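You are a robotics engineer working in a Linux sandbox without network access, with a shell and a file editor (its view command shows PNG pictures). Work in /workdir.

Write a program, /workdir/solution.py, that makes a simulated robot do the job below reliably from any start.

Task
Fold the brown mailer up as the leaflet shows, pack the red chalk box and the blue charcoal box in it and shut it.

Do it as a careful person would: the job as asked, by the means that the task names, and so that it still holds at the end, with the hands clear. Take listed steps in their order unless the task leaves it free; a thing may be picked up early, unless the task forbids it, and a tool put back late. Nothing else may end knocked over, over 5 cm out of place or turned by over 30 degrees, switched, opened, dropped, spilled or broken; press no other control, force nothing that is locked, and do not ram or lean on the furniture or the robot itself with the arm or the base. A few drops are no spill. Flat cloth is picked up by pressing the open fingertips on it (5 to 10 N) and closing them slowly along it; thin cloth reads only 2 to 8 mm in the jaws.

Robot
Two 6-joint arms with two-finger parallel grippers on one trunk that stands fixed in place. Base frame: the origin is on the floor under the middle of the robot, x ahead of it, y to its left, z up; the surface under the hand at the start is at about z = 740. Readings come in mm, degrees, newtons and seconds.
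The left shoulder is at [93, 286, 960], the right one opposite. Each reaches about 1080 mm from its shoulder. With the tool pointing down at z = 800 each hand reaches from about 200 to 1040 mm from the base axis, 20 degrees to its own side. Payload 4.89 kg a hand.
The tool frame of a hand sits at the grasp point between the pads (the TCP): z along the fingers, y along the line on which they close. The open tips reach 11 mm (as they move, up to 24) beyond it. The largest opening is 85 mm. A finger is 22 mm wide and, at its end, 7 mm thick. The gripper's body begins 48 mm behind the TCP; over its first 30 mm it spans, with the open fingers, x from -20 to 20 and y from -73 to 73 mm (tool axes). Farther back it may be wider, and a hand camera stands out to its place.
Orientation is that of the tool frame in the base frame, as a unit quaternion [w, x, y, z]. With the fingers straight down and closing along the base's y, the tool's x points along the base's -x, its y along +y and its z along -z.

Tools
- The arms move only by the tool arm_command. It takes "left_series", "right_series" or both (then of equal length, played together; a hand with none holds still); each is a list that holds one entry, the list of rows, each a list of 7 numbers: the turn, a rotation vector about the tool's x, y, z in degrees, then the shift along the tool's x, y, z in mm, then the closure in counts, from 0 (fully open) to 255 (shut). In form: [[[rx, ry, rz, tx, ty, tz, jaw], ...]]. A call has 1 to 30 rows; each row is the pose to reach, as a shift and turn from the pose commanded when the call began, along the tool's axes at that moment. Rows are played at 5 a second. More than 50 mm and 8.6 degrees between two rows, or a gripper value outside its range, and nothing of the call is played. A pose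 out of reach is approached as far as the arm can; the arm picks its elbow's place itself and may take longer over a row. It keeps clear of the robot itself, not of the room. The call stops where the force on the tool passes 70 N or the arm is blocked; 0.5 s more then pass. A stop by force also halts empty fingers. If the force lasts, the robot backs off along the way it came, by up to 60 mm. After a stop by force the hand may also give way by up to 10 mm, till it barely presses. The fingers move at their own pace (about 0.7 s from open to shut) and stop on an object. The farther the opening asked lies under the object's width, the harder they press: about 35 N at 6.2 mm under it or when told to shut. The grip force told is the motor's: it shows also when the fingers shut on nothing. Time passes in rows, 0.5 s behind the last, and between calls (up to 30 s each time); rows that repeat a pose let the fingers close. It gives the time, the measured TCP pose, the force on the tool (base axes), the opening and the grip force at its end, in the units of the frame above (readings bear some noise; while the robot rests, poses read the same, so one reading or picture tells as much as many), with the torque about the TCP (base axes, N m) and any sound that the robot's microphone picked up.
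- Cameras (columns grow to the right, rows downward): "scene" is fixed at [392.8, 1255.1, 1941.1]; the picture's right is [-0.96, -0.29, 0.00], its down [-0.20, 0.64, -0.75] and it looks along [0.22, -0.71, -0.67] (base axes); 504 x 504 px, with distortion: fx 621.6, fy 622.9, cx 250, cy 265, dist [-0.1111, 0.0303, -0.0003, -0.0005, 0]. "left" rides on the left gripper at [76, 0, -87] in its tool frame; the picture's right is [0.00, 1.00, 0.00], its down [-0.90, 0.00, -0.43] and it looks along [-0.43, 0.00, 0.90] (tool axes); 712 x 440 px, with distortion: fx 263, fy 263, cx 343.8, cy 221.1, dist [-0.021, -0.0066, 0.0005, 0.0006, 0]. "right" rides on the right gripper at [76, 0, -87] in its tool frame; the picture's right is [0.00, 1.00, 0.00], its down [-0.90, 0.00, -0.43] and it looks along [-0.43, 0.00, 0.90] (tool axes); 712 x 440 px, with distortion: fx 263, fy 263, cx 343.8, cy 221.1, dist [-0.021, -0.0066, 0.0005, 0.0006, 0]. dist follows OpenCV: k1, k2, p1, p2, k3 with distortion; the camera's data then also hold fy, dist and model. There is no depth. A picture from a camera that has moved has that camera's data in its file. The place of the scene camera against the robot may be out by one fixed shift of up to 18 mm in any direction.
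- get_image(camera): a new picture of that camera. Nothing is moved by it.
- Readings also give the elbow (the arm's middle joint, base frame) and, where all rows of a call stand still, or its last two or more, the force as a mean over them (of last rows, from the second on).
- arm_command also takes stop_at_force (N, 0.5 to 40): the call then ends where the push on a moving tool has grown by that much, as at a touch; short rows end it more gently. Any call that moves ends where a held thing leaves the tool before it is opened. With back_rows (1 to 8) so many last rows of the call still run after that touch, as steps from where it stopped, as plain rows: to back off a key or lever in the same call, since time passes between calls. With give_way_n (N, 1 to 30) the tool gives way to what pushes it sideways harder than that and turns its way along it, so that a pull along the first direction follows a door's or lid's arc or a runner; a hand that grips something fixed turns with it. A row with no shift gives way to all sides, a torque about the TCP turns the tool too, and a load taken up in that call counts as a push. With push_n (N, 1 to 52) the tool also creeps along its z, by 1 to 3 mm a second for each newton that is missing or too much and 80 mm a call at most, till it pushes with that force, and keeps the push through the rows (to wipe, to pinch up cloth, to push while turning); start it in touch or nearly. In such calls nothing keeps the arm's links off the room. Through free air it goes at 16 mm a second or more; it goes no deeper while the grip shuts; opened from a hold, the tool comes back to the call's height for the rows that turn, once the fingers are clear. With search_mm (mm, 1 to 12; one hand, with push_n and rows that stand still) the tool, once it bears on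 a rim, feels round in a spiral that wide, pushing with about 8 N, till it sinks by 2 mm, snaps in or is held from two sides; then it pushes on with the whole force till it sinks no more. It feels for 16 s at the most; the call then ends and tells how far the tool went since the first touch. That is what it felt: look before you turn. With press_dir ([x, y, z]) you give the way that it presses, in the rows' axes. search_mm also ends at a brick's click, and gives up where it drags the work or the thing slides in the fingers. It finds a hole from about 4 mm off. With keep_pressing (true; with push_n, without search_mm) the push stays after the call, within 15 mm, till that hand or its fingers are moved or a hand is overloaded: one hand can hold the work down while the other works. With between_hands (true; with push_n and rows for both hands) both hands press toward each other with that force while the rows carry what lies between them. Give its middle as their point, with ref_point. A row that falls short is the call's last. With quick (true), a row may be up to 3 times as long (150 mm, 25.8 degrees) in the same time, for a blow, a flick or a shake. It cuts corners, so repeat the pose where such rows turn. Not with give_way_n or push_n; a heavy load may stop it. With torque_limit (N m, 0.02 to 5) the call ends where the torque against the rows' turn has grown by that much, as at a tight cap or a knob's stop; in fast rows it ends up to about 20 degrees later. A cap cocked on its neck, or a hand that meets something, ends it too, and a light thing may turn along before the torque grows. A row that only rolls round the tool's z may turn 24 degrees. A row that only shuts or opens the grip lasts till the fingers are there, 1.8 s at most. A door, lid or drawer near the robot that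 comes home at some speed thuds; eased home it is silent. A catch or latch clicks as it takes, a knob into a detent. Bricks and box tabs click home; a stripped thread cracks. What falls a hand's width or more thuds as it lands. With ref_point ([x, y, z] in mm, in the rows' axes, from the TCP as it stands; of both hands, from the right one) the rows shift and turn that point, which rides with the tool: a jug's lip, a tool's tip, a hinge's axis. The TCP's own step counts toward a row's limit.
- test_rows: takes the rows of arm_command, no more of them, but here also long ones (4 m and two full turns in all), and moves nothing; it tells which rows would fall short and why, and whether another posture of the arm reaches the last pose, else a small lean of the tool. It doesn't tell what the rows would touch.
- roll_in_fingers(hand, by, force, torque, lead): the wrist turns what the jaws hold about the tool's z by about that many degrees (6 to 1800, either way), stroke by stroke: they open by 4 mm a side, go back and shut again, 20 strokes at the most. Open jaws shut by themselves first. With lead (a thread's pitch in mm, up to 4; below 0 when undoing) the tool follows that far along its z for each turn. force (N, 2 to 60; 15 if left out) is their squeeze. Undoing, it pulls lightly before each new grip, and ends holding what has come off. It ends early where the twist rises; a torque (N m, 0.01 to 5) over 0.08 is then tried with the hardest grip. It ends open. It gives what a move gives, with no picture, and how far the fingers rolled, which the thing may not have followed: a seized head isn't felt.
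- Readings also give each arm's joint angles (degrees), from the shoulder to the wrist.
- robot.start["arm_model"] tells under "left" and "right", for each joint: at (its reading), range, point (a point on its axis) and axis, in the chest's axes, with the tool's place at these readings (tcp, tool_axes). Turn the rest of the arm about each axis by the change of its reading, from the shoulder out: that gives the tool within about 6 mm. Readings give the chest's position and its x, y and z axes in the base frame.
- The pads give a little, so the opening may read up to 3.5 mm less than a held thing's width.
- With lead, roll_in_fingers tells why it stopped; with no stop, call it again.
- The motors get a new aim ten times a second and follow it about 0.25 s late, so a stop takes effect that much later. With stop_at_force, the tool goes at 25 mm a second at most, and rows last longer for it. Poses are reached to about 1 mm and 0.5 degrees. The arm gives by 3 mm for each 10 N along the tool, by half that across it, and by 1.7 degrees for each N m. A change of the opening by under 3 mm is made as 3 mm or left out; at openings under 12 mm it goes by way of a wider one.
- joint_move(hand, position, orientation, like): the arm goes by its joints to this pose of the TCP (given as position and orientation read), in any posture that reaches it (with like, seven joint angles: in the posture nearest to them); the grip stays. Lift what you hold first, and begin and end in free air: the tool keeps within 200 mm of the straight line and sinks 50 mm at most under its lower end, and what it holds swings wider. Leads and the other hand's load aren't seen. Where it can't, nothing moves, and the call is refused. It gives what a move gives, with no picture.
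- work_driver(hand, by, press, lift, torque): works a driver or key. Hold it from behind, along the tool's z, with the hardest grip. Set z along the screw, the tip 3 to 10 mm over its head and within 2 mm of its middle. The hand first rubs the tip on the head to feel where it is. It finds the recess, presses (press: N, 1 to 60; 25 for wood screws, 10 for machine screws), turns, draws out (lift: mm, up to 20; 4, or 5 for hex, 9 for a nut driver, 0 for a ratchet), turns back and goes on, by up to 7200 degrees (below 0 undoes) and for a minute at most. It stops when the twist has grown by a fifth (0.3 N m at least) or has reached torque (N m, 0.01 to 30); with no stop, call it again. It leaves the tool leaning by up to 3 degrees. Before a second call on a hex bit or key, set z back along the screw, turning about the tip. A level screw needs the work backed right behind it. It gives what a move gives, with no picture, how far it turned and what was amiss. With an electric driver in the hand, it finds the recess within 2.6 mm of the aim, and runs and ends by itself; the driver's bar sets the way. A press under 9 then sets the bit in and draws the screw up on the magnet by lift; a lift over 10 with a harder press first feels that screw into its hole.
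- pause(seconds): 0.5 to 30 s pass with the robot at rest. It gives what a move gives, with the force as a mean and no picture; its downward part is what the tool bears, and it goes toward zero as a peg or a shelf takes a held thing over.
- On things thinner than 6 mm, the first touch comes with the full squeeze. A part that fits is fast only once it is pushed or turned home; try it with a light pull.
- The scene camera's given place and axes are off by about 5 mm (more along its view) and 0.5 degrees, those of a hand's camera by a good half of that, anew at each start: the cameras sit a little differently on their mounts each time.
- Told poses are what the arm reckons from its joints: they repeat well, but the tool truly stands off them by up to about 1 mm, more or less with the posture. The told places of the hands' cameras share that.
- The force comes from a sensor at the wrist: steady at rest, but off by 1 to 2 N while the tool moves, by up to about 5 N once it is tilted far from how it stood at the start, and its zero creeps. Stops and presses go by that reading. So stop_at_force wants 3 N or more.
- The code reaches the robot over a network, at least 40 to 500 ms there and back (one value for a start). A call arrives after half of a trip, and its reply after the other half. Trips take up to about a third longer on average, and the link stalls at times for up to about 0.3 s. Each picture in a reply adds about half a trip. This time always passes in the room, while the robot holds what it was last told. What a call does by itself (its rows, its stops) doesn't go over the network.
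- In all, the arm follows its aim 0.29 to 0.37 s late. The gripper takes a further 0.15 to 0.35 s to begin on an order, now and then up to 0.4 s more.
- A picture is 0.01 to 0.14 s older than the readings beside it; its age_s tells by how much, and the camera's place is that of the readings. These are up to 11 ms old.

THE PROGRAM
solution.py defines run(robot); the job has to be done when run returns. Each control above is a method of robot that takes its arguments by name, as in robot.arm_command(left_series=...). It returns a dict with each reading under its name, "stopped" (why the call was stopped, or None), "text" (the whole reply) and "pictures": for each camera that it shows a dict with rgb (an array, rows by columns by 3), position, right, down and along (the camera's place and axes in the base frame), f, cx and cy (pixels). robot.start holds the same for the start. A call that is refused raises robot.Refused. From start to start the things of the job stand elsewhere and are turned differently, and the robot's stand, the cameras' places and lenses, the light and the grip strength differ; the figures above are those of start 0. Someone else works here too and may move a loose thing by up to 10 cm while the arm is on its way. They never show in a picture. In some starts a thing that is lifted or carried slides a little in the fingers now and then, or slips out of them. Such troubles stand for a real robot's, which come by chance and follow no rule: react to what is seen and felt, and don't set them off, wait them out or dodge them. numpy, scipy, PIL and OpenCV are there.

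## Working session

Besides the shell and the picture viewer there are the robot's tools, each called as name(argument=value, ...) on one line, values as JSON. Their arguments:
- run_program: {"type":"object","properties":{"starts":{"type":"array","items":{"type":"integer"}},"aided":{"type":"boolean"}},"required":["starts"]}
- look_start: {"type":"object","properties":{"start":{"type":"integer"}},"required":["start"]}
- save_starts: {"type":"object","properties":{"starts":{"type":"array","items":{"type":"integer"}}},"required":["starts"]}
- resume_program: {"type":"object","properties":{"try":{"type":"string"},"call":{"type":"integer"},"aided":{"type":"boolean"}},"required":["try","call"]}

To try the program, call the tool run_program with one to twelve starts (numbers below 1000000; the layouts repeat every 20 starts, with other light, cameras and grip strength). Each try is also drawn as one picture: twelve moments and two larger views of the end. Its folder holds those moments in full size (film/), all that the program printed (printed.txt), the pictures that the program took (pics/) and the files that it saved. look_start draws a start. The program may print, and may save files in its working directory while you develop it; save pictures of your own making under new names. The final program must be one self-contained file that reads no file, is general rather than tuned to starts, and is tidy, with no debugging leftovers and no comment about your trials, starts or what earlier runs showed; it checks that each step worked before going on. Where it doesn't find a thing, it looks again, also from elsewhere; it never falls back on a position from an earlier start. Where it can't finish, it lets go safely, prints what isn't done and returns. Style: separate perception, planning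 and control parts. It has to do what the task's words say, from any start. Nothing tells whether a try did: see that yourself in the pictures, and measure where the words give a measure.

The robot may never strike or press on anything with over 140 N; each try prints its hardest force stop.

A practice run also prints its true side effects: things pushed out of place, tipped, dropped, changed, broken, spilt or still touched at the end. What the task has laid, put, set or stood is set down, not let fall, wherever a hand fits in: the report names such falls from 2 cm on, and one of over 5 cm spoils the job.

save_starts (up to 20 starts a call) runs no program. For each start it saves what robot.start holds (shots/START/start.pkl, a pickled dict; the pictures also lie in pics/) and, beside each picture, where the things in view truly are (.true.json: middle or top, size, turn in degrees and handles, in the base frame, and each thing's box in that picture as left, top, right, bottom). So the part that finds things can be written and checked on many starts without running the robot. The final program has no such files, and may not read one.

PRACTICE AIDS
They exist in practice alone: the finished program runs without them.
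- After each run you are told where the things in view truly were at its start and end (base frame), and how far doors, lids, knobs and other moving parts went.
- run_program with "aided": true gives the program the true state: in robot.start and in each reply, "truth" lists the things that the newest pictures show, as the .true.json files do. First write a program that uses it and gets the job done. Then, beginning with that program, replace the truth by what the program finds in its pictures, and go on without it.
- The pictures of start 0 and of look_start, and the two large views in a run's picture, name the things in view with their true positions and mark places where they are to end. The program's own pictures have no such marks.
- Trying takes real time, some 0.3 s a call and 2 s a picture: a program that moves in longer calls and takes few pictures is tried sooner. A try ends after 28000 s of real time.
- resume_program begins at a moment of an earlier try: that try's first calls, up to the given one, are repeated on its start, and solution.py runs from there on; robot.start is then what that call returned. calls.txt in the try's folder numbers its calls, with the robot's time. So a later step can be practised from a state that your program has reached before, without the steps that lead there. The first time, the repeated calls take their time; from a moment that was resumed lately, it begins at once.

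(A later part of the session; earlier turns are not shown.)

```bash
cd /workdir && cat lib.py && cat steps.py && cat solution.py && ls runs runs/010_start11
```

```text
import numpy as np, json, pickle, os
from scipy.spatial.transform import Rotation as Rot, Slerp
np.set_printoptions(precision=1,suppress=True,linewidth=200)
def R_of(q): return Rot.from_quat([q[1],q[2],q[3],q[0]]).as_matrix()
def q_of(R):
    x,y,z,w=Rot.from_matrix(R).as_quat(); return [float(w),float(x),float(y),float(z)]
DOWN=np.diag([-1.,1,-1])
def rz(a): return Rot.from_euler('z',a,degrees=True).as_matrix()
def ry(a): return Rot.from_euler('y',a,degrees=True).as_matrix()
def rx(a): return Rot.from_euler('x',a,degrees=True).as_matrix()
def V(*a): return np.array(a,float)
def unit(v): v=np.array(v,float); return v/np.linalg.norm(v)
def ang(R): return np.degrees(np.linalg.norm(Rot.from_matrix(R).as_rotvec()))
HANDS=('left','right')
SKIP=('time','chest','left_','right_','left joints','right joints')
class Bot:
    def __init__(s,robot):
        s.r=robot; s.last=robot.start; s.cmd={}; s.jaw={}; s.T={}; s.verbose=True; s.n=0
        for h in HANDS:
            s.sync(h); w=s.last[h+'_width']; s.jaw[h]=0 if w>84 else (255 if w<2 else (85-w)*3)
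        s.absorb(robot.start)
    def absorb(s,r):
        t=r.get('truth')
        if t:
            if isinstance(t,dict): t=t['things']
            for x in t: s.T[x["name"].replace("brown mailer ","")]=dict(x,t=s.n)
    def meas(s,h): return np.array(s.last[h+'_position']),R_of(s.last[h+'_orientation'])
    def F(s,h): return np.array(s.last[h+'_ft_force'])
    def sync(s,h):
        p,R=s.meas(h); f=R.T@s.F(h)
        if np.linalg.norm(f)>3: p=p-R@(f*V(.15,.15,.3))
        s.cmd[h]=(p,R)
    def note(s,r,hs=HANDS,tag=''):
        s.n+=1
        if 'left_position' in r: s.last=r
        s.absorb(r)
        if s.verbose:
            ex=[l.replace('the force on the tool changed by as much as was asked; the commanded pose now lies on the row\'s line, as far along as the tool got','TOUCH') for l in r['text'].split('\n') if not l.startswith(SKIP)]
            print(f"#{s.n} {tag} t={r.get('time')}",' | '.join(f"{h[0]} p{s.meas(h)[0]} d{s.meas(h)[0]-s.cmd[h][0]} F{s.F(h)} w{s.last[h+'_width']} g{s.last[h+'_gripper_force']}" for h in hs),' '.join(ex)[:300])
    def play(s,rows,tag='',**kw):
        """rows: {hand:[(p,R,jaw)...]} absolute"""
        n=max(len(v) for v in rows.values())
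        rows={h:list(v)+[v[-1]]*(n-len(v)) for h,v in rows.items()}
        for i in range(0,n,30):
            a={}
            for h,v in rows.items():
                p0,R0=s.cmd[h]
                a[h+'_series']=[[[float(x) for x in (*Rot.from_matrix(R0.T@R).as_rotvec(degrees=True),*(R0.T@(p-p0)),j)] for p,R,j in v[i:i+30]]]
            r=s.r.arm_command(**a,**kw)
            for h,v in rows.items():
                p,R,j=v[i:i+30][-1]; s.cmd[h]=(p,R); s.jaw[h]=j
            s.note(r,list(rows),tag)
            if r['stopped'] or 'out of reach' in r['text'] or 'push_n' in kw or 'give_way_n' in kw:
                for h in rows: s.sync(h)
                if r['stopped']: break
        return r
    def path(s,h,way,v=40,w=8,start=None):
        """way: list of (p,R[,jaw]); v mm/row"""
        p0,R0=start or s.cmd[h]; j=s.jaw[h]; out=[]
        for x in way:
            p=np.array(x[0],float); R=x[1] if len(x)>1 and x[1] is not None else R0
            if len(x)>2 and x[2] is not None: j=x[2]
            rv=Rot.from_matrix(R0.T@R).as_rotvec(degrees=True)
            n=int(max(1,np.ceil(np.linalg.norm(p-p0)/v-1e-6),np.ceil(np.linalg.norm(rv)/w-1e-6)))
            for k in range(1,n+1): out.append((p0+(p-p0)*k/n,R0@Rot.from_rotvec(rv*k/n,degrees=True).as_matrix(),j))
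            p0,R0=p,R
        return out
    def go(s,h,*way,v=40,w=8,hold=0,tag='',**kw):
        rows=s.path(h,way,v,w); return s.play({h:rows+[rows[-1]]*hold},tag,**kw)
    def go2(s,l,r,v=40,w=8,hold=0,tag='',**kw):
        a=s.path('left',l,v,w); b=s.path('right',r,v,w)
        return s.play({'left':a+[a[-1]]*hold,'right':b+[b[-1]]*hold},tag,**kw)
    def grip(s,h,j,n=4): p,R=s.cmd[h]; return s.play({h:[(p,R,j)]*n},'grip')
    def look(s,*cams,show=True):
        out=[]
        for c in cams:
            r=s.r.get_image(camera=c); s.n+=1; s.absorb(r); out.append(r['pictures'][c])
        if show: s.show()
        return out
    def show(s):
        t=max(x['t'] or 0 for x in s.T.values()) if s.T else 0
        short=lambda n:''.join(w[0] for w in n.split()[:1])+'.'+'_'.join(w[:3] for w in n.split()[1:]) if ' ' in n else n
        m=s.T.get('brown mailer',{})
        print('   truth',m.get('centre'),m.get('yaw'),m.get('tilt'),' '.join(f"{short(n)}={x['now']:.0f}"+('' if (x['t'] or 0)>t-3 else '?') for n,x in sorted(s.T.items()) if 'now' in x and abs(x['now'])>.5))
    def frame(s):
        m=s.T['brown mailer']; return V(m['centre'][0],m['centre'][1],740),rz(m['yaw'])
def frame_zx(z,x):
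    z=unit(z); x=unit(x-z*(x@z)); return np.column_stack([x,np.cross(z,x),z])
UP=V(0,0,1)
def pusher(H,u,w,L,th,eps,k=15,half=11,tip=23.7,cam=1,t=1.5):
    """pose of shut fingers pushing a panel (hinge H, flat direction u, up w, length L) at angle th; finger elevation eps"""
    d=lambda a:u*np.cos(np.radians(a))+w*np.sin(np.radians(a))
    n=d(eps+90); out=d(th-90)*t
    if th<=eps: c=H+d(th)*L+out-d(eps)*k-n*half
    elif th<=eps+90: c=H+d(th)*(L-k)+out-n*half
    else: c=H+d(th)*(L-k-2*half)+out+n*half
    R=frame_zx(-d(eps),n*cam)
    return c+d(eps)*tip,R
def drag(b,h,c0,yaw0,c1,yaw1,R=None,f=15):
    R=rz(yaw0+90)@DOWN if R is None else R
    b.go(h,(c0+V(0,0,100),R,0),(c0+V(0,0,18),R))
    b.go(h,(c0+V(0,0,18),R),hold=6,push_n=f)
    z=b.cmd[h][0][2]
    b.go(h,(V(c1[0],c1[1],z),rz(yaw1-yaw0)@R),v=15,w=5,push_n=f)
    p=b.meas(h)[0]; b.go(h,(p+V(0,0,100),None))
def hold(b,h,tip,R,f=25,tipl=23.7,jaw=255,up=80):
    p=tip+V(0,0,10)-R@V(0,0,tipl)
    b.go(h,(p+V(0,0,up),R,jaw),(p,R))
    b.go(h,(p,R),hold=8,push_n=f,press_dir=list(R.T@V(0,0,-1)),keep_pressing=True)
from lib import *
def tiplen(w): return np.sqrt(57.5**2-(w/2-5.7)**2)-33.5
def jaw(w): return 255 if w<=0 else max(0,(85.2-w)*3)
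def aim(s,az,el,cam):
    a,e=np.radians([az,el]); d=V(s*np.cos(e)*np.cos(a),-np.cos(e)*np.sin(a),np.sin(e))
    return frame_zx(-d,V(s*cam[0],cam[1],cam[2]))
def pol(a,r): return r*np.cos(np.radians(a)),r*np.sin(np.radians(a))
class Fr:
    def __init__(s,c,M): s.c,s.M=c,M
    def pt(s,*p): return s.c+s.M@V(*p)
    def __call__(s,tip,R,w=0): return (s.c+s.M@(V(*tip)-R[:,2]*tiplen(w)),s.M@R,jaw(w))
HN={1:'right',-1:'left'}
def press(b,h,f,n=8):
    p,R=b.cmd[h]; return b.go(h,(p,R),hold=n,push_n=f,press_dir=list(R.T@V(0,0,-1)),keep_pressing=True,tag='press')
def clamp(b,F):
    R=aim(-1,0,62,(0,0,-1))
    b.go('left',F((-150,0,120),R,70),F((-150,0,14),R,70)); press(b,'left',35)
def front(b,F):
    P=lambda th:pusher(F.pt(-5,-51.5,1.5)+F.M@V(30,0,0),F.M@V(0,-1,0),UP,58,th,45 if th<100 else 45+(th-100)*.6,cam=-1)
    p,R=P(-14); u=F.M@V(0,-30,0)
    b.go('right',(p+u+V(0,0,100),R,255),(p+u,R),(p,R))
    b.go('right',*[P(t) for t in np.linspace(-6,150,21)],hold=1,tag='front'); b.show()
    p,R=b.cmd['right']; b.go('right',(p+F.M@V(0,-40,60),R),(p+F.M@V(0,-60,120),R)); b.show()
def back(b,F,edge):
    R=aim(1,0,30,(0,0,1))
    b.go('right',F((200,60,150),R),F((160,170,60),R),F((150,170,13),R))
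    p,RL=b.cmd['left']; E=F.pt(0,edge,0); ax=F.M@V(1,0,0)
    def rock(a): Q=Rot.from_rotvec(ax*a,degrees=True).as_matrix(); return (E+Q@(p-E),Q@RL)
    b.go('left',*[rock(a) for a in np.linspace(3,14,4)],hold=1,tag='rock'); b.show()
    b.go('right',F((100,170,13),R),v=20,tag='under'); b.show()
    b.go('left',*[rock(a) for a in np.linspace(11,0,4)],hold=1,tag='unrock'); b.show()
    press(b,'left',35,4)
    def P(a): y,z=pol(a,118); return F((100,51.5+y,z+1.5),R)
    b.go('right',*[P(a) for a in np.linspace(10,100,13)],tag='back'); b.show()
    for a0,a1 in((100,125),(125,135),(135,143)):
        b.go('right',*[P(a) for a in np.linspace(a0,a1,4)[1:]],hold=1,tag='back'); b.show()
    b.go('right',*[P(a) for a in np.linspace(135,62,8)],F((200,110,120),R)); b.show()
import sys; sys.path.insert(0,'/workdir')
from steps import *
def run(robot):
    b=Bot(robot)
    c,M=b.frame(); yaw=b.T['brown mailer']['yaw']
    drag(b,'right',c,yaw,V(602,0,740),-88,f=20)
    b.go('right',(V(700,-100,1000),DOWN)); b.look('right')
    F=Fr(*b.frame())
    clamp(b,F); front(b,F); b.look('scene')
    back(b,F,592-F.c[0]); b.look('right','scene')
runs:
002_start9
003_start9
004_start9
005_start9
006_start9
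007_start9
008_start9
009_start9
010_start11

runs/010_start11:
calls.txt
film
film.png
pics
printed.txt
solution.py
```

```bash
cd /workdir && cat geo.py && cat mont.py && cat tmp/ortho.py
```

```text
"""dev only: offline geometry (gripper, arm, mailer), clearances, renderer"""
from lib import *
import cv2
from PIL import Image
AM=pickle.load(open('/workdir/shots/0/start.pkl','rb'))['arm_model']
def fk(h,q,full=False):
    m=AM[h]; R=np.eye(3); t=np.zeros(3); pts=[]; axs=[]
    for i in range(7):
        a=np.array(m['axis'][i]); p=np.array(m['point'][i])+V(0,0,960)
        pts.append(R@p+t); axs.append(R@a)
        if i==2: continue
        Q=Rot.from_rotvec(unit(a)*(q[i]-m['at'][i]),degrees=True).as_matrix()
        t=R@(p-Q@p)+t; R=R@Q
    P=R@(np.array(m['tcp'])+V(0,0,960))+t; T=R@np.array(m['tool_axes']).T
    return (P,T,pts,axs) if full else (P,T)
def ik(h,p,R,q=None):
    q=np.array(AM[h]['at'] if q is None else q,float)
    for it in range(120):
        P,T,pts,axs=fk(h,q,True)
        e=np.r_[(p-P)/300,Rot.from_matrix(R@T.T).as_rotvec()]
        if np.linalg.norm(e)<1e-3: break
        J=np.array([np.r_[np.cross(a,P-c)/300,a] for a,c in zip(axs,pts)]).T
        d=np.degrees(J.T@np.linalg.solve(J@J.T+1e-3*np.eye(6),e)); d*=min(1,12/np.abs(d).max())
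        q=np.clip(q+d,*np.array(AM[h]['range']).T)
    return q,np.linalg.norm(e)*300
def box(c,hs,R=np.eye(3)):
    s=np.array([[i,j,k] for i in(-1,1) for j in(-1,1) for k in(-1,1)])*hs
    return s@R.T+c
def link(a,b,hx,r):
    a=V(0,*a);b=V(0,*b);d=b-a;L=np.linalg.norm(d);z=d/L
    return box((a+b)/2,V(hx,r,L/2+r*.7),np.column_stack([V(1,0,0),np.cross(z,V(1,0,0)),z]))
def cyl(a,b,r,n=12):
    z=unit(b-a); x=unit(np.cross(z,V(.3,.5,.81))); y=np.cross(z,x); t=np.arange(n)*2*np.pi/n
    ring=r*(np.outer(np.cos(t),x)+np.outer(np.sin(t),y)); return np.vstack([a+ring,b+ring])
def tiplen(w): return 60.9+np.sqrt(57.5**2-(w/2-5.7)**2)+44.5-138.8
def gripper(w):
    out={}
    S0=V(13.2,60.9-138.8); S1=V(w/2+7.5,tiplen(w)-44.5); C1=S1+V(18,-6.5); D0=V(30.6,54.9-138.8); D1=C1-V(6.1,49.6)
    dl=np.arctan2(S1[1]-S0[1],S1[0]-S0[0])-np.arctan2(44,37); D1=D0+V(31.5*np.cos(dl)+6.1*np.sin(dl),31.5*np.sin(dl)-6.1*np.cos(dl))
    t=tiplen(w)
    for s,n in((1,'+'),(-1,'-')):
        f=V(1,s,1)
        out['pad'+n]=box(V(0,w/2+3.5,t-18.75),V(11,3.5,18.75))*f
        out['back'+n]=box(V(0,w/2+10.5,t-26),V(7.5,3.5,19))*f
        out['knuckle'+n]=link(S1,C1,13,6)*f
        out['spring'+n]=link(S0,S1,19,5.5)*f
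        out['coupler'+n]=link(D1,C1,13,6)*f
        out['driver'+n]=link(D0,D1,6,6)*f
    out['palm']=box(V(0,0,-75),V(18,30,25)); out['body']=cyl(V(0,0,-98),V(0,0,-200),38)
    out['block']=box(V(-45,0,-101),V(10,19,19)); out['cam']=box(V(81,0,-98),V(13,14,13),ry(-25)); out['mount']=box(V(52,0,-111),V(18,8,4),ry(-25))
    return out
def armparts(h,q):
    P,T,p,a=fk(h,q,True); z=T[:,2]
    w2=p[5]; w3=P-z*242; 
    d=unit(p[5]-p[4]); off=unit(w3-w2)
    el=p[3]+d*((p[4]-p[3])@d)
    return {'w3':cyl(w3+z*45,w3-z*58,42),'w23':cyl(w3,w2-off*58,42),'w1':cyl(p[4]-d*55,p[5],42),'fore':cyl(el,p[4],42),'upper':cyl(p[1],p[3],58)}
def hand(p,R,w): return {k:v@R.T+p for k,v in gripper(w).items()}
EAR=[(85,54),(128.5,54),(132.5,58),(132.5,91),(108,105.7),(85,107)]
WING=[(77,111),(87.5,113.4),(97,119.3),(107,128.5),(116.6,140.2),(125,153.5),(125,185.2),(77,202.2)]
def mir(P,sx,sy=1): return [(x*sx,y*sy) for x,y in P]
def rect(x0,x1,y0,y1): return [(x0,y0),(x1,y0),(x1,y1),(x0,y1)]
PAN={'base':(None,None,None,rect(-88,88,-51.5,51.5)),
 'front wall':('base',(0,-51.5),(-1,0),rect(-85,85,-109.4,-51.5)),'back wall':('base',(0,51.5),(1,0),rect(-85,85,51.5,109.5)),
 'lid':('back wall',(0,109.5),(1,0),rect(-77,77,109.5,209)),'tuck flap':('lid',(0,209),(1,0),[(-71,209),(71,209),(71,240),(65,255),(50,261),(-50,261),(-65,255),(-71,240)])}
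for s,n in((1,'right'),(-1,'left')):
    PAN[n+' front ear']=('front wall',(85*s,0),(0,-s),mir(EAR,s,-1)); PAN[n+' back ear']=('back wall',(85*s,0),(0,-s),mir(EAR,s))
    PAN[n+' lid wing']=('lid',(77*s,0),(0,-s),mir(WING,s))
    PAN[n+' outer wall']=('base',(88*s,0),(0,-s),mir(rect(88,146.3,-52.9,52.9),s))
    PAN[n+' wall top']=(n+' outer wall',(146.3*s,0),(0,-s),mir(rect(146.3,153.1,-48.9,48.9),s))
    PAN[n+' inner wall']=(n+' wall top',(153.1*s,0),(0,-s),mir([(153.1,-48.5),(209.3,-45.5),(209.3,45.5),(153.1,48.5)],s))
def frames(A):
    F={'base':(np.eye(3),V(0,0,1.5))}
    for n,(par,pv,ax,_) in PAN.items():
        if par:
            R,t=F[par]; Q=Rot.from_rotvec(V(*ax,0)*A.get(n,0),degrees=True).as_matrix(); p=V(*pv,0)
            F[n]=(R@Q,R@(p-Q@p)+t)
    return F
def mailer(A,c=np.zeros(3),M=np.eye(3)):
    return {n:(np.array([(x,y,z) for z in(-1.5,1.5) for x,y in PAN[n][3]])@R.T+t)@M.T+c for n,(R,t) in frames(A).items()}
def dist(A,B):
    """distance between convex hulls of point sets (GJK-like); 0 if overlapping"""
    from scipy.optimize import nnls
    D=(A[:,None]-B[None]).reshape(-1,3)
    x,_=nnls(np.vstack([D.T,np.full(len(D),1e3)]),V(0,0,0,1e3)); return np.linalg.norm(D.T@x/x.sum())
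def clear(A,B,lim=6):
    out=[]
    for a,P in A.items():
        for b,Q in B.items():
            if np.maximum(P.min(0)-Q.max(0),Q.min(0)-P.max(0)).max()>lim: continue
            d=dist(P,Q)
            if d<lim: out.append((round(d,1),a,b))
    return sorted(out)
def render(groups,eye,at,size=(640,480),f=900):
    from scipy.spatial import ConvexHull
    z=unit(at-eye); x=unit(np.cross(z,UP)); y=np.cross(z,x); W,H=size
    img=np.full((H,W,3),235,np.uint8); zb=np.full((H,W),0.)
    for parts,col in groups:
        for P in parts.values():
            hu=ConvexHull(P); C=(P-eye)@np.array([x,y,z]).T
            if C[:,2].min()<20: continue
            uv=C[:,:2]/C[:,2:]*f+V(W/2,H/2)
            for s,e in zip(hu.simplices,hu.equations):
                if e[:3]@(P[s[0]]-eye)>0: continue
                t=uv[s]; a=np.clip(np.floor(t.min(0)).astype(int),0,size); b=np.clip(np.ceil(t.max(0)).astype(int)+1,0,size)
                if (b<=a).any(): continue
                Mx=np.column_stack([t,np.ones(3)])
                if abs(np.linalg.det(Mx))<1e-3: continue
                U,Vv=np.meshgrid(np.arange(a[0],b[0]),np.arange(a[1],b[1])); l=np.stack([U,Vv,U*0+1],-1)@np.linalg.inv(Mx)
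                iz=l@(1/C[s,2]); sl=np.s_[a[1]:b[1],a[0]:b[0]]; m=(l>=-1e-6).all(-1)&(iz>zb[sl])
                zb[sl][m]=iz[m]; img[sl][m]=np.array(col)*(.65+.35*(e[:3]@unit(V(-.5,-.3,.8))))
    return img
def table(edge): return {'table':box(V(edge+400,0,725),V(400,700,15))}
import sys,glob
from PIL import Image, ImageDraw
# mont.py run_prefix [cols] [scale] [first] [last] [cam]
d=sorted(glob.glob(f'/workdir/runs/{sys.argv[1]}*'))[-1]
cols=int(sys.argv[2]) if len(sys.argv)>2 else 2; sc=float(sys.argv[3]) if len(sys.argv)>3 else 1
fs=[f for f in sorted(glob.glob(d+'/pics/*.png')) if not f.split('/')[-1].startswith('000')]
if len(sys.argv)>6: fs=[f for f in fs if any(c in f for c in sys.argv[6].split(','))]
a=int(sys.argv[4]) if len(sys.argv)>4 else 0; b=int(sys.argv[5]) if len(sys.argv)>5 and sys.argv[5]!='-' else None
fs=fs[a:b]
ims=[]
for f in fs:
    m=Image.open(f).convert('RGB')
    if 'scene' not in f: m=m.rotate(180)
    m=m.resize((int(m.width*sc),int(m.height*sc)),Image.LANCZOS); ImageDraw.Draw(m).text((3,3),f.split('/')[-1][:-4],fill=(0,255,0)); ims.append(m)
w=max(m.width for m in ims); h=max(m.height for m in ims)
W=Image.new('RGB',(w*cols,h*-(-len(ims)//cols)))
for i,m in enumerate(ims): W.paste(m,(i%cols*w,i//cols*h))
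W.save('/workdir/tmp/m.png'); print(len(ims),W.size)
import json,numpy as np,cv2
from PIL import Image
def load(p):
    c=json.load(open(p+'.json')); c['rgb']=np.array(Image.open(p+'.png').convert('RGB')); return c
def proj(c,P):
    d=P-np.array(c['position']); x=d@np.array(c['right']); y=d@np.array(c['down']); z=d@np.array(c['along'])
    x=x/z;y=y/z;k1,k2,p1,p2,k3=c['dist'];r=x*x+y*y;g=1+k1*r+k2*r*r+k3*r**3
    u=x*g+2*p1*x*y+p2*(r+2*x*x); v=y*g+p1*(r+2*y*y)+2*p2*x*y
    return np.stack([c['f']*u+c['cx'],c['fy']*v+c['cy']],-1)
def ortho(c,cen,yaw,xr,yr,z,s=3):
    xs=np.arange(xr[0],xr[1],1/s); ys=np.arange(yr[1],yr[0],-1/s)
    X,Y=np.meshgrid(xs,ys); a=np.radians(yaw)
    P=np.stack([cen[0]+X*np.cos(a)-Y*np.sin(a),cen[1]+X*np.sin(a)+Y*np.cos(a),X*0+z],-1)
    uv=proj(c,P).astype(np.float32)
    return cv2.remap(c['rgb'],uv[...,0],uv[...,1],cv2.INTER_CUBIC)
```

View /workdir/runs/010_start11/film.png

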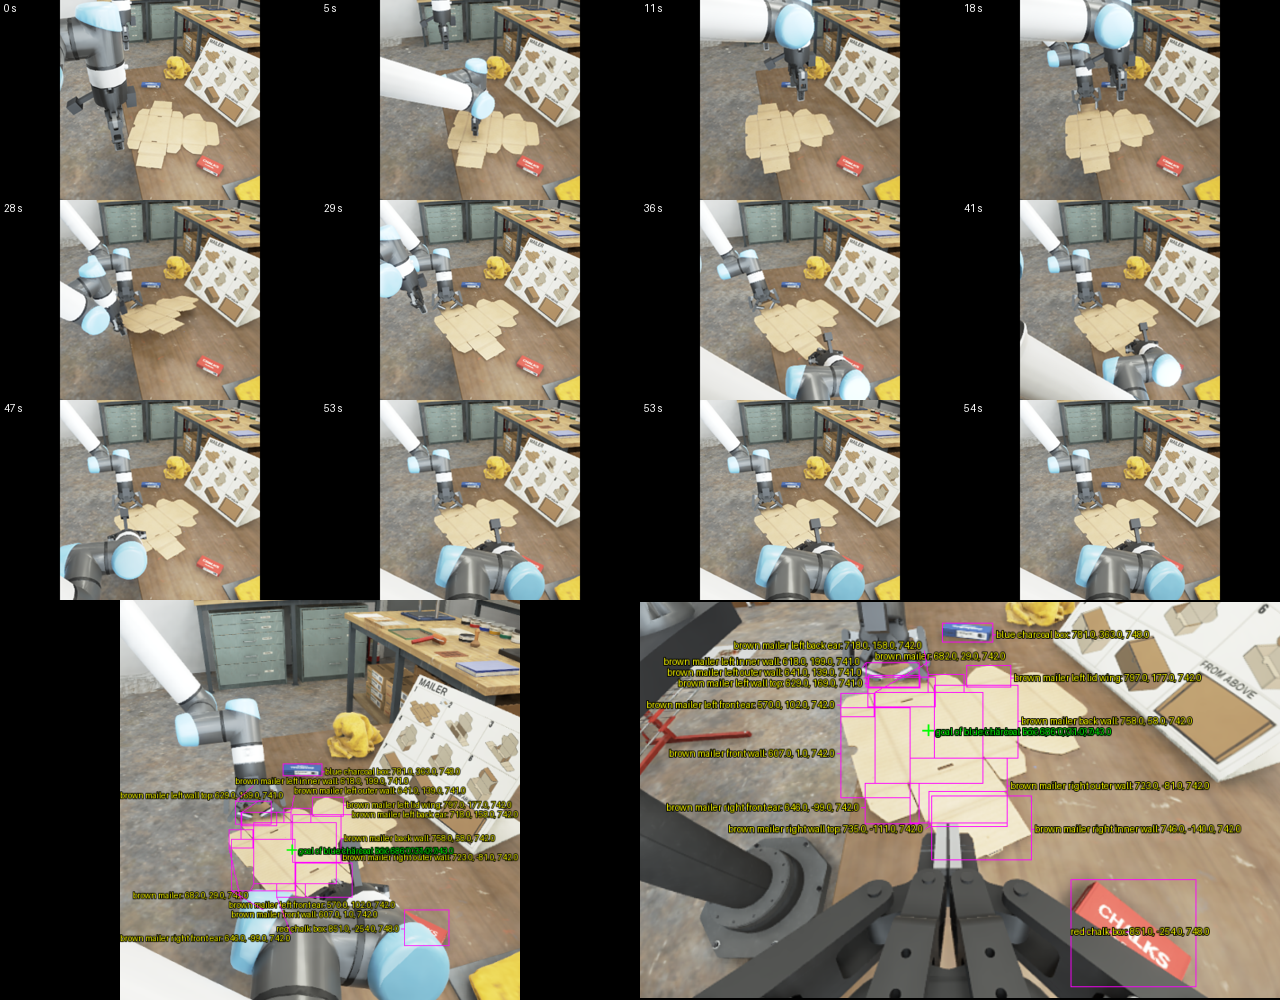

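```bash
cd /workdir && cat runs/010_start11/printed.txt | cut -c1-260; cat runs/010_start11/calls.txt | head -50; ls start0/pics shots/9/pics; cat shots/9/pics/000_left.true.json | head -c 5000
```

```text
#1  t=3.1 r p[722.8  -3.2 757.5] d[-0.2  0.8 -0.5] F[0.6 0.  0.5] w85.3 g0.0 
#2  t=5.3 r p[723.2  -3.3 753.6] d[ 0.2  0.7 -4.4] F[-4.7 -0.1 20.2] w85.5 g0.7 
#3  t=7.9 r p[606.1   0.5 750.7] d[4.1 0.5 3.2] F[ 7.7 -0.1 18.2] w87.9 g2.8 
#4  t=9.3 r p[604.   -0.5 846.2] d[-2.1 -1.  -4.5] F[ 0.3 -0.4 -0.3] w85.3 g0.1 
#5  t=11.4 r p[ 699.5 -100.1  994.2] d[-0.5 -0.1 -5.8] F[ 0.5  0.  -0.6] w85.3 g0.1 
   truth [610.0, 4.0, 742.0] -93.0 0 
#7  t=15.6 l p[618.3 161.5 767.8] d[ 0.1  0.2 -0.3] F[0.6 1.  1.7] w70.5 g0.0 
#8 press t=18.2 l p[619.2 160.8 759.5] d[ 1.  -0.5 -8.6] F[-3.4 -3.3 34.6] w75.1 g12.9 
#9  t=21.4 r p[482.9 -15.8 720.8] d[-4.6 -1.2 -3.6] F[ 1.   0.6 -1.6] w0.0 g20.2 
#10 front t=27.5 r p[572.8 -20.  780.5] d[-4.2 -0.7 -3.8] F[-0.1 -1.6 -1. ] w0.0 g20.3 
   truth [679.0, 34.0, 786.0] -70.0 20 f.wal=4 l.bac_ear=1 l.inn_wal=5 l.lid_win=1 l.out_wal=6 l.wal_top=8
#11  t=29.1 r p[514.2 -16.6 901.3] d[-2.8 -0.4 -3. ] F[ 1.1 -0.5 -1. ] w0.0 g20.4 
   truth [682.0, 27.0, 742.0] -70.0 0 f.wal=1 l.bac_ear=1 l.lid_win=1 r.out_wal=1
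   truth [682.0, 27.0, 742.0] -70.0 0 f.wal=1 l.bac_ear=1 l.lid_win=1 r.out_wal=1
#13  t=34.2 r p[ 767.3 -176.7  764.1] d[-3.5 -1.5 -0.8] F[-5.  -2.2 14.6] w0.0 g17.7 
#14 rock t=36.0 l p[616.1 161.8 739.3] d[ -0.4   2.4 -15.6] F[ 3.9 -0.4  9.6] w84.8 g1.5 
   truth [682.0, 28.0, 742.0] -70.0 0 f.wal=1 l.bac_ear=1 l.lid_win=1
#15 under t=37.4 r p[ 771.4 -130.3  764.7] d[-2.1 -5.  -0.2] F[-0.6 -8.2 13.7] w0.0 g18.0 
   truth [682.0, 29.0, 742.0] -69.0 0 f.wal=1 l.bac_ear=1 l.lid_win=1?
#16 unrock t=39.2 l p[617.6 160.9 735.6] d[ -2.    1.7 -14.9] F[-2.2 -2.6 11.5] w87.9 g1.4 
   truth [682.0, 29.0, 742.0] -69.0 0 f.wal=1 l.bac_ear=1 l.lid_win=1?
#17 press t=41.0 l p[619.6 159.1 732.3] d[  0.   -0.1 -18.2] F[-1.7 -8.4 31.9] w87.9 g0.1 
#18 back t=45.2 r p[ 632.7 -118.2  864.9] d[-2.  -0.2 -4.7] F[ 0.1 -0.6 -1.4] w0.0 g20.3 
   truth [682.0, 29.0, 742.0] -69.0 0 f.wal=1 l.bac_ear=1 l.lid_win=1
#19 back t=46.8 r p[ 585.2 -115.4  845.5] d[-2.3  0.1 -4.5] F[-0.3 -0.1 -1.6] w0.0 g20.1 
   truth [682.0, 29.0, 742.0] -69.0 0 f.wal=1 l.bac_ear=1 l.lid_win=1
#20 back t=48.4 r p[ 569.  -115.3  832.6] d[-2.8 -0.6 -4.2] F[ 0.1 -0.5 -0.7] w0.0 g20.7 
   truth [682.0, 29.0, 742.0] -69.0 0 f.wal=1 l.bac_ear=1 l.lid_win=1
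#21 back t=49.9 r p[ 558.5 -113.9  820. ] d[-2.5  0.2 -4.4] F[-0.5 -0.2 -1.2] w0.0 g20.3 
   truth [682.0, 29.0, 742.0] -69.0 0 f.wal=1 l.bac_ear=1 l.lid_win=1
#22  t=52.9 r p[ 705.8 -222.9  866.6] d[-2.5 -0.9 -5.3] F[ 0.3 -0.1 -1.6] w0.0 g20.5 
   truth [682.0, 29.0, 742.0] -69.0 0 f.wal=1 l.bac_ear=1 l.lid_win=1
   truth [682.0, 29.0, 742.0] -69.0 0 f.wal=1 l.bac_ear=1 l.lid_win=1
1 3.1 s arm_command
2 5.3 s arm_command
3 7.9 s arm_command
4 9.3 s arm_command
5 11.4 s arm_command
6 11.6 s get_image
7 15.6 s arm_command
8 18.2 s arm_command
9 21.4 s arm_command
10 27.5 s arm_command
11 29.1 s arm_command
12 29.3 s get_image
13 34.2 s arm_command
14 36.0 s arm_command
15 37.4 s arm_command
16 39.2 s arm_command
17 41.0 s arm_command
18 45.2 s arm_command
19 46.8 s arm_command
20 48.4 s arm_command
21 49.9 s arm_command
22 52.9 s arm_command
23 53.1 s get_image
24 53.4 s get_image
shots/9/pics:
000_left.json
000_left.png
000_left.true.json
000_right.json
000_right.png
000_right.true.json
000_scene.json
000_scene.png
000_scene.true.json

start0/pics:
000_left.json
000_left.png
000_right.json
000_right.png
000_scene.json
000_scene.png
{"time_s": 0.0, "things": [{"name": "brown mailer", "centre": [739.0, 25.0, 741.0], "size": [176.0, 103.0, 3.0], "yaw": -99.0, "tilt": 0, "foot_top_z": [740.0, 743.0], "box": [92, 202, 209, 272]}, {"name": "red chalk box", "centre": [809.0, -238.0, 748.0], "size": [85.0, 45.0, 17.0], "yaw": -54.0, "tilt": 0, "foot_top_z": [740.0, 757.0], "box": [3, 252, 52, 296]}, {"name": "brown mailer inside", "top": [743.0, 24.0, 743.0], "size": [132.0, 76.0], "yaw": -99.0}, {"name": "blue charcoal box", "centre": [843.0, 353.0, 748.0], "size": [110.0, 35.0, 17.0], "yaw": 155.0, "tilt": 0, "foot_top_z": [740.0, 757.0], "box": [331, 264, 375, 319]}, {"name":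 "brown mailer right inner wall", "centre": [710.0, -154.0, 741.0], "handles": [[707.0, -175.0, 741.0]], "moves": "turns", "axis": [-0.99, 0.16, 0.0], "pivot": [715.0, -126.0, 741.0], "now": -0.0, "shut_open": [90.0, 0.0], "box": [21, 195, 70, 252]}, {"name": "brown mailer right front ear", "centre": [644.0, -69.0, 741.0], "handles": [[645.0, -86.0, 741.0]], "moves": "turns", "axis": [-0.99, 0.16, 0.0], "pivot": [645.0, -46.0, 741.0], "now": -0.0, "shut_open": [90.0, 0.0], "box": [57, 168, 94, 202]}, {"name": "brown mailer right wall top", "centre": [715.0, -123.0, 741.0], "moves": "turns", "axis": [-0.99, 0.16, 0.0], "pivot": [716.0, -120.0, 741.0], "now": -0.0, "shut_open": [90.0, 0.0], "box": [54, 198, 73, 252]}, {"name": "brown mailer left front ear", "centre": [677.0, 143.0, 741.0], "handles": [[684.0, 159.0, 741.0]], "moves": "turns", "axis": [0.99, -0.16, 0.0], "pivot": [672.0, 121.0, 741.0], "now": -0.0, "shut_open": [90.0, 0.0], "box": [200, 185, 234, 221]}, {"name": "brown mailer left inner wall", "centre": [767.0, 204.0, 741.0], "handles": [[770.0, 224.0, 741.0]], "moves": "turns", "axis": [0.99, -0.16, 0.0], "pivot": [763.0, 176.0, 741.0], "now": -0.0, "shut_open": [90.0, 0.0], "box": [246, 226, 282, 279]}, {"name": "brown mailer right outer wall", "centre": [720.0, -91.0, 741.0], "moves": "turns", "axis": [-0.99, 0.16, 0.0], "pivot": [725.0, -62.0, 741.0], "now": -0.0, "shut_open": [90.0, 0.0], "box": [56, 197, 107, 258]}, {"name": "brown mailer left wall top", "centre": [762.0, 173.0, 741.0], "moves": "turns", "axis": [0.99, -0.16, 0.0], "pivot": [761.0, 169.0, 741.0], "now": -0.0, "shut_open": [90.0, 0.0], "box": [242, 225, 246, 259]}, {"name": "brown mailer left outer wall", "centre": [757.0, 141.0, 741.0], "moves": "turns", "axis": [0.99, -0.16, 0.0], "pivot":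 [752.0, 112.0, 741.0], "now": -0.0, "shut_open": [90.0, 0.0], "box": [205, 219, 244, 274]}, {"name": "brown mailer right back ear", "centre": [800.0, -94.0, 741.0], "handles": [[793.0, -110.0, 741.0]], "moves": "turns", "axis": [-0.99, 0.16, 0.0], "pivot": [806.0, -72.0, 741.0], "now": 0.0, "shut_open": [90.0, 0.0], "box": [83, 257, 116, 284]}, {"name": "brown mailer front wall", "centre": [659.0, 37.0, 741.0], "moves": "turns", "axis": [0.16, 0.99, 0.0], "pivot": [688.0, 33.0, 741.0], "now": 0.0, "shut_open": [90.0, 0.0], "box": [84, 166, 204, 219]}, {"name": "brown mailer left back ear", "centre": [833.0, 118.0, 741.0], "handles": [[832.0, 136.0, 741.0]], "moves": "turns", "axis": [0.99, -0.16, 0.0], "pivot": [832.0, 96.0, 741.0], "now": 0.0, "shut_open": [90.0, 0.0]}]}
```

```bash
cd /workdir && ls tmp | head -80; ls runs/009_start9/pics; cat runs/009_start9/solution.py; cut -c1-220 runs/009_start9/printed.txt
```

```text
a.png
b.png
m.png
ortho.py
sc.png
sc2.png
000_left.json
000_left.png
000_right.json
000_right.png
000_scene.json
000_scene.png
060_right.json
060_right.png
061_scene.json
061_scene.png
import sys; sys.path.insert(0,'/workdir')
from lib import *
def run(robot):
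    b=Bot(robot)
    c,M=b.frame()
    drag(b,'right',c,-99,V(635,25,740),-90)
    c,M=b.frame(); b.show()
    W=lambda *a:c+M@V(*a)
    H=W(30,-51.5,1.5); u=M@V(0,-1,0)
    P=lambda th,e=45:pusher(H,u,UP,58,th,e)
    p,R=P(-12)
    b.go('right',(p+u*30+V(0,0,100),R,255),(p+u*30,R),(p,R))
    hold(b,'left',W(10,25,3),rx(-35)@rz(-90)@DOWN,30)
    b.go('right',P(-10),hold=3)
    cur=-10; b.verbose=False
    for th in (10,20,30,45,60,45,30,15,0,30,60,90,75,60,45,30,60,90,120,100,80,60,40,80,120,150,130,110,90,70,50):
        n=int(np.ceil(abs(th-cur)/8))
        b.go('right',*[P(t,45 if t<100 else 45+(t-100)*.6) for t in np.linspace(cur,th,n+1)[1:]],hold=3); cur=th
        a=b.T['front wall']['now']; F=b.F('right'); nrm=u*np.cos(np.radians(a+90))+UP*np.sin(np.radians(a+90))
        print(th,a,F,'Fn %.1f'%-(F@nrm),b.T['brown mailer']['centre'],b.T['brown mailer']['tilt'],b.last['stopped'] or '')
    for i in range(3):
        b.note(robot.pause(seconds=10)); print(b.T['front wall']['now'])
    b.look('right','scene')
#1  t=3.5 r p[739.   25.1 757.9] d[ 0.   0.1 -0.1] F[ 0.9 -0.3  0.1] w85.2 g0.2 
#2  t=5.7 r p[739.2  25.5 753.1] d[ 0.2  0.5 -4.9] F[-4.6 -2.6 15.7] w85.6 g0.8 
#3  t=8.0 r p[637.3  24.2 750.3] d[ 2.3 -0.8  1.9] F[ 4.8 -0.6 11.1] w88.0 g3.9 
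#4  t=9.4 r p[635.6  23.7 831.3] d[ -1.7  -0.5 -19. ] F[ 0.  -0.1 -0.7] w85.2 g0.0 stopped in row 3 (right hand): the held thing left the tool; the commanded pose is now the measured one
   truth [645.0, 27.0, 742.0] -92.0 0 
#5  t=15.7 r p[522.1   1.1 726.1] d[-0.1 -0.2 -0.2] F[ 0.   0.9 -2.1] w0.0 g27.7 
#6  t=19.4 l p[669.7  29.6 772.3] d[ 0.1 -0.1 -0.1] F[ 0.3 -1.2  0.9] w0.0 g20.7 
#7  t=22.1 l p[669.8  29.4 768.1] d[ 0.2 -0.3 -4.3] F[-7.7  0.1 30.9] w0.0 g25.1 
#8  t=23.7 r p[520.9   1.1 728.2] d[-0.8 -0.2 -0.1] F[ 0.3  1.1 -1.8] w0.0 g28.2 
10 8.3 [-1.4  0.1 -4.7] Fn 4.9 [646.0, 27.0, 741.0] 0 
20 18.1 [-3.4 -0.7 -5.9] Fn 6.7 [646.0, 27.0, 741.0] 0 
30 27.6 [-2.2  0.2 -5.7] Fn 6.1 [646.0, 27.0, 741.0] 0 
45 43.0 [-3.2 -0.2 -3.8] Fn 5.0 [646.0, 27.0, 741.0] 0 
60 57.4 [-3.6  0.7 -4.4] Fn 5.4 [646.0, 27.0, 741.0] 0 
45 43.5 [ 0.2  1.5 -3.8] Fn 2.7 [646.0, 27.0, 741.0] 0 
30 29.0 [ 0.6  1.5 -1.6] Fn 1.1 [646.0, 27.0, 741.0] 0 
15 27.2 [ 0.7  1.5 -2.1] Fn 1.6 [646.0, 27.0, 741.0] 0 
0 27.2 [ 0.4  1.  -1.9] Fn 1.5 [646.0, 27.0, 741.0] 0 
30 28.7 [-0.8  0.4 -2.4] Fn 2.5 [646.0, 27.0, 741.0] 0 
60 57.3 [-4.3  1.6 -4.5] Fn 6.1 [646.0, 27.0, 741.0] 0 
90 86.2 [-3.6  1.8 -3.1] Fn 3.9 [647.0, 27.0, 741.0] 0 
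75 71.6 [-1.7  0.5 -1.5] Fn 2.1 [647.0, 27.0, 741.0] 0 
60 57.9 [ 0.2  0.6 -2.3] Fn 1.1 [647.0, 27.0, 741.0] 0 
45 43.8 [ 0.9  1.4 -1.6] Fn 0.6 [647.0, 27.0, 741.0] 0 
30 43.5 [ 0.5  1.3 -1.1] Fn 0.5 [647.0, 27.0, 741.0] 0 
60 57.9 [ 0.   2.4 -3.4] Fn 1.9 [647.0, 27.0, 741.0] 0 
90 86.1 [-4.   0.7 -2.2] Fn 4.2 [647.0, 27.0, 741.0] 0 
120 115.3 [-4.   3.2 -1.6] Fn 3.0 [647.0, 27.0, 741.0] 0 
100 96.4 [-1.2  2.1 -0.7] Fn 1.2 [647.0, 27.0, 741.0] 0 
80 77.6 [-0.5  0.9 -1.8] Fn 0.9 [647.0, 27.0, 741.0] 0 
60 59.8 [ 1.   1.3 -2.4] Fn 0.4 [647.0, 27.0, 741.0] 0 
40 59.8 [ 0.8  1.2 -1.1] Fn -0.1 [647.0, 27.0, 741.0] 0 
80 77.2 [-1.1  2.4 -2.3] Fn 1.7 [647.0, 27.0, 741.0] 0 
120 116.2 [-2.8  1.6 -1.1] Fn 2.1 [647.0, 27.0, 741.0] 0 
150 142.5 [-8.3 -0.8  7. ] Fn 10.6 [647.0, 27.0, 741.0] 0 
130 127.9 [-0.2  0.7  0.8] Fn 0.7 [647.0, 27.0, 741.0] 0 
110 107.4 [-0.1  0.3 -1.4] Fn -0.3 [647.0, 27.0, 741.0] 0 
90 87.5 [ 0.7  1.2 -1.6] Fn -0.6 [647.0, 27.0, 741.0] 0 
70 75.4 [ 0.3  1.2 -1.2] Fn 0.1 [647.0, 27.0, 741.0] 0 
50 75.4 [ 1.   1.7 -0.9] Fn -0.7 [647.0, 27.0, 741.0] 0 
75.4
75.4
75.4
   truth [647.0, 27.0, 741.0] -92.0 0 f.wal=75 l.fro_ear=-3 r.fro_ear=-3
```

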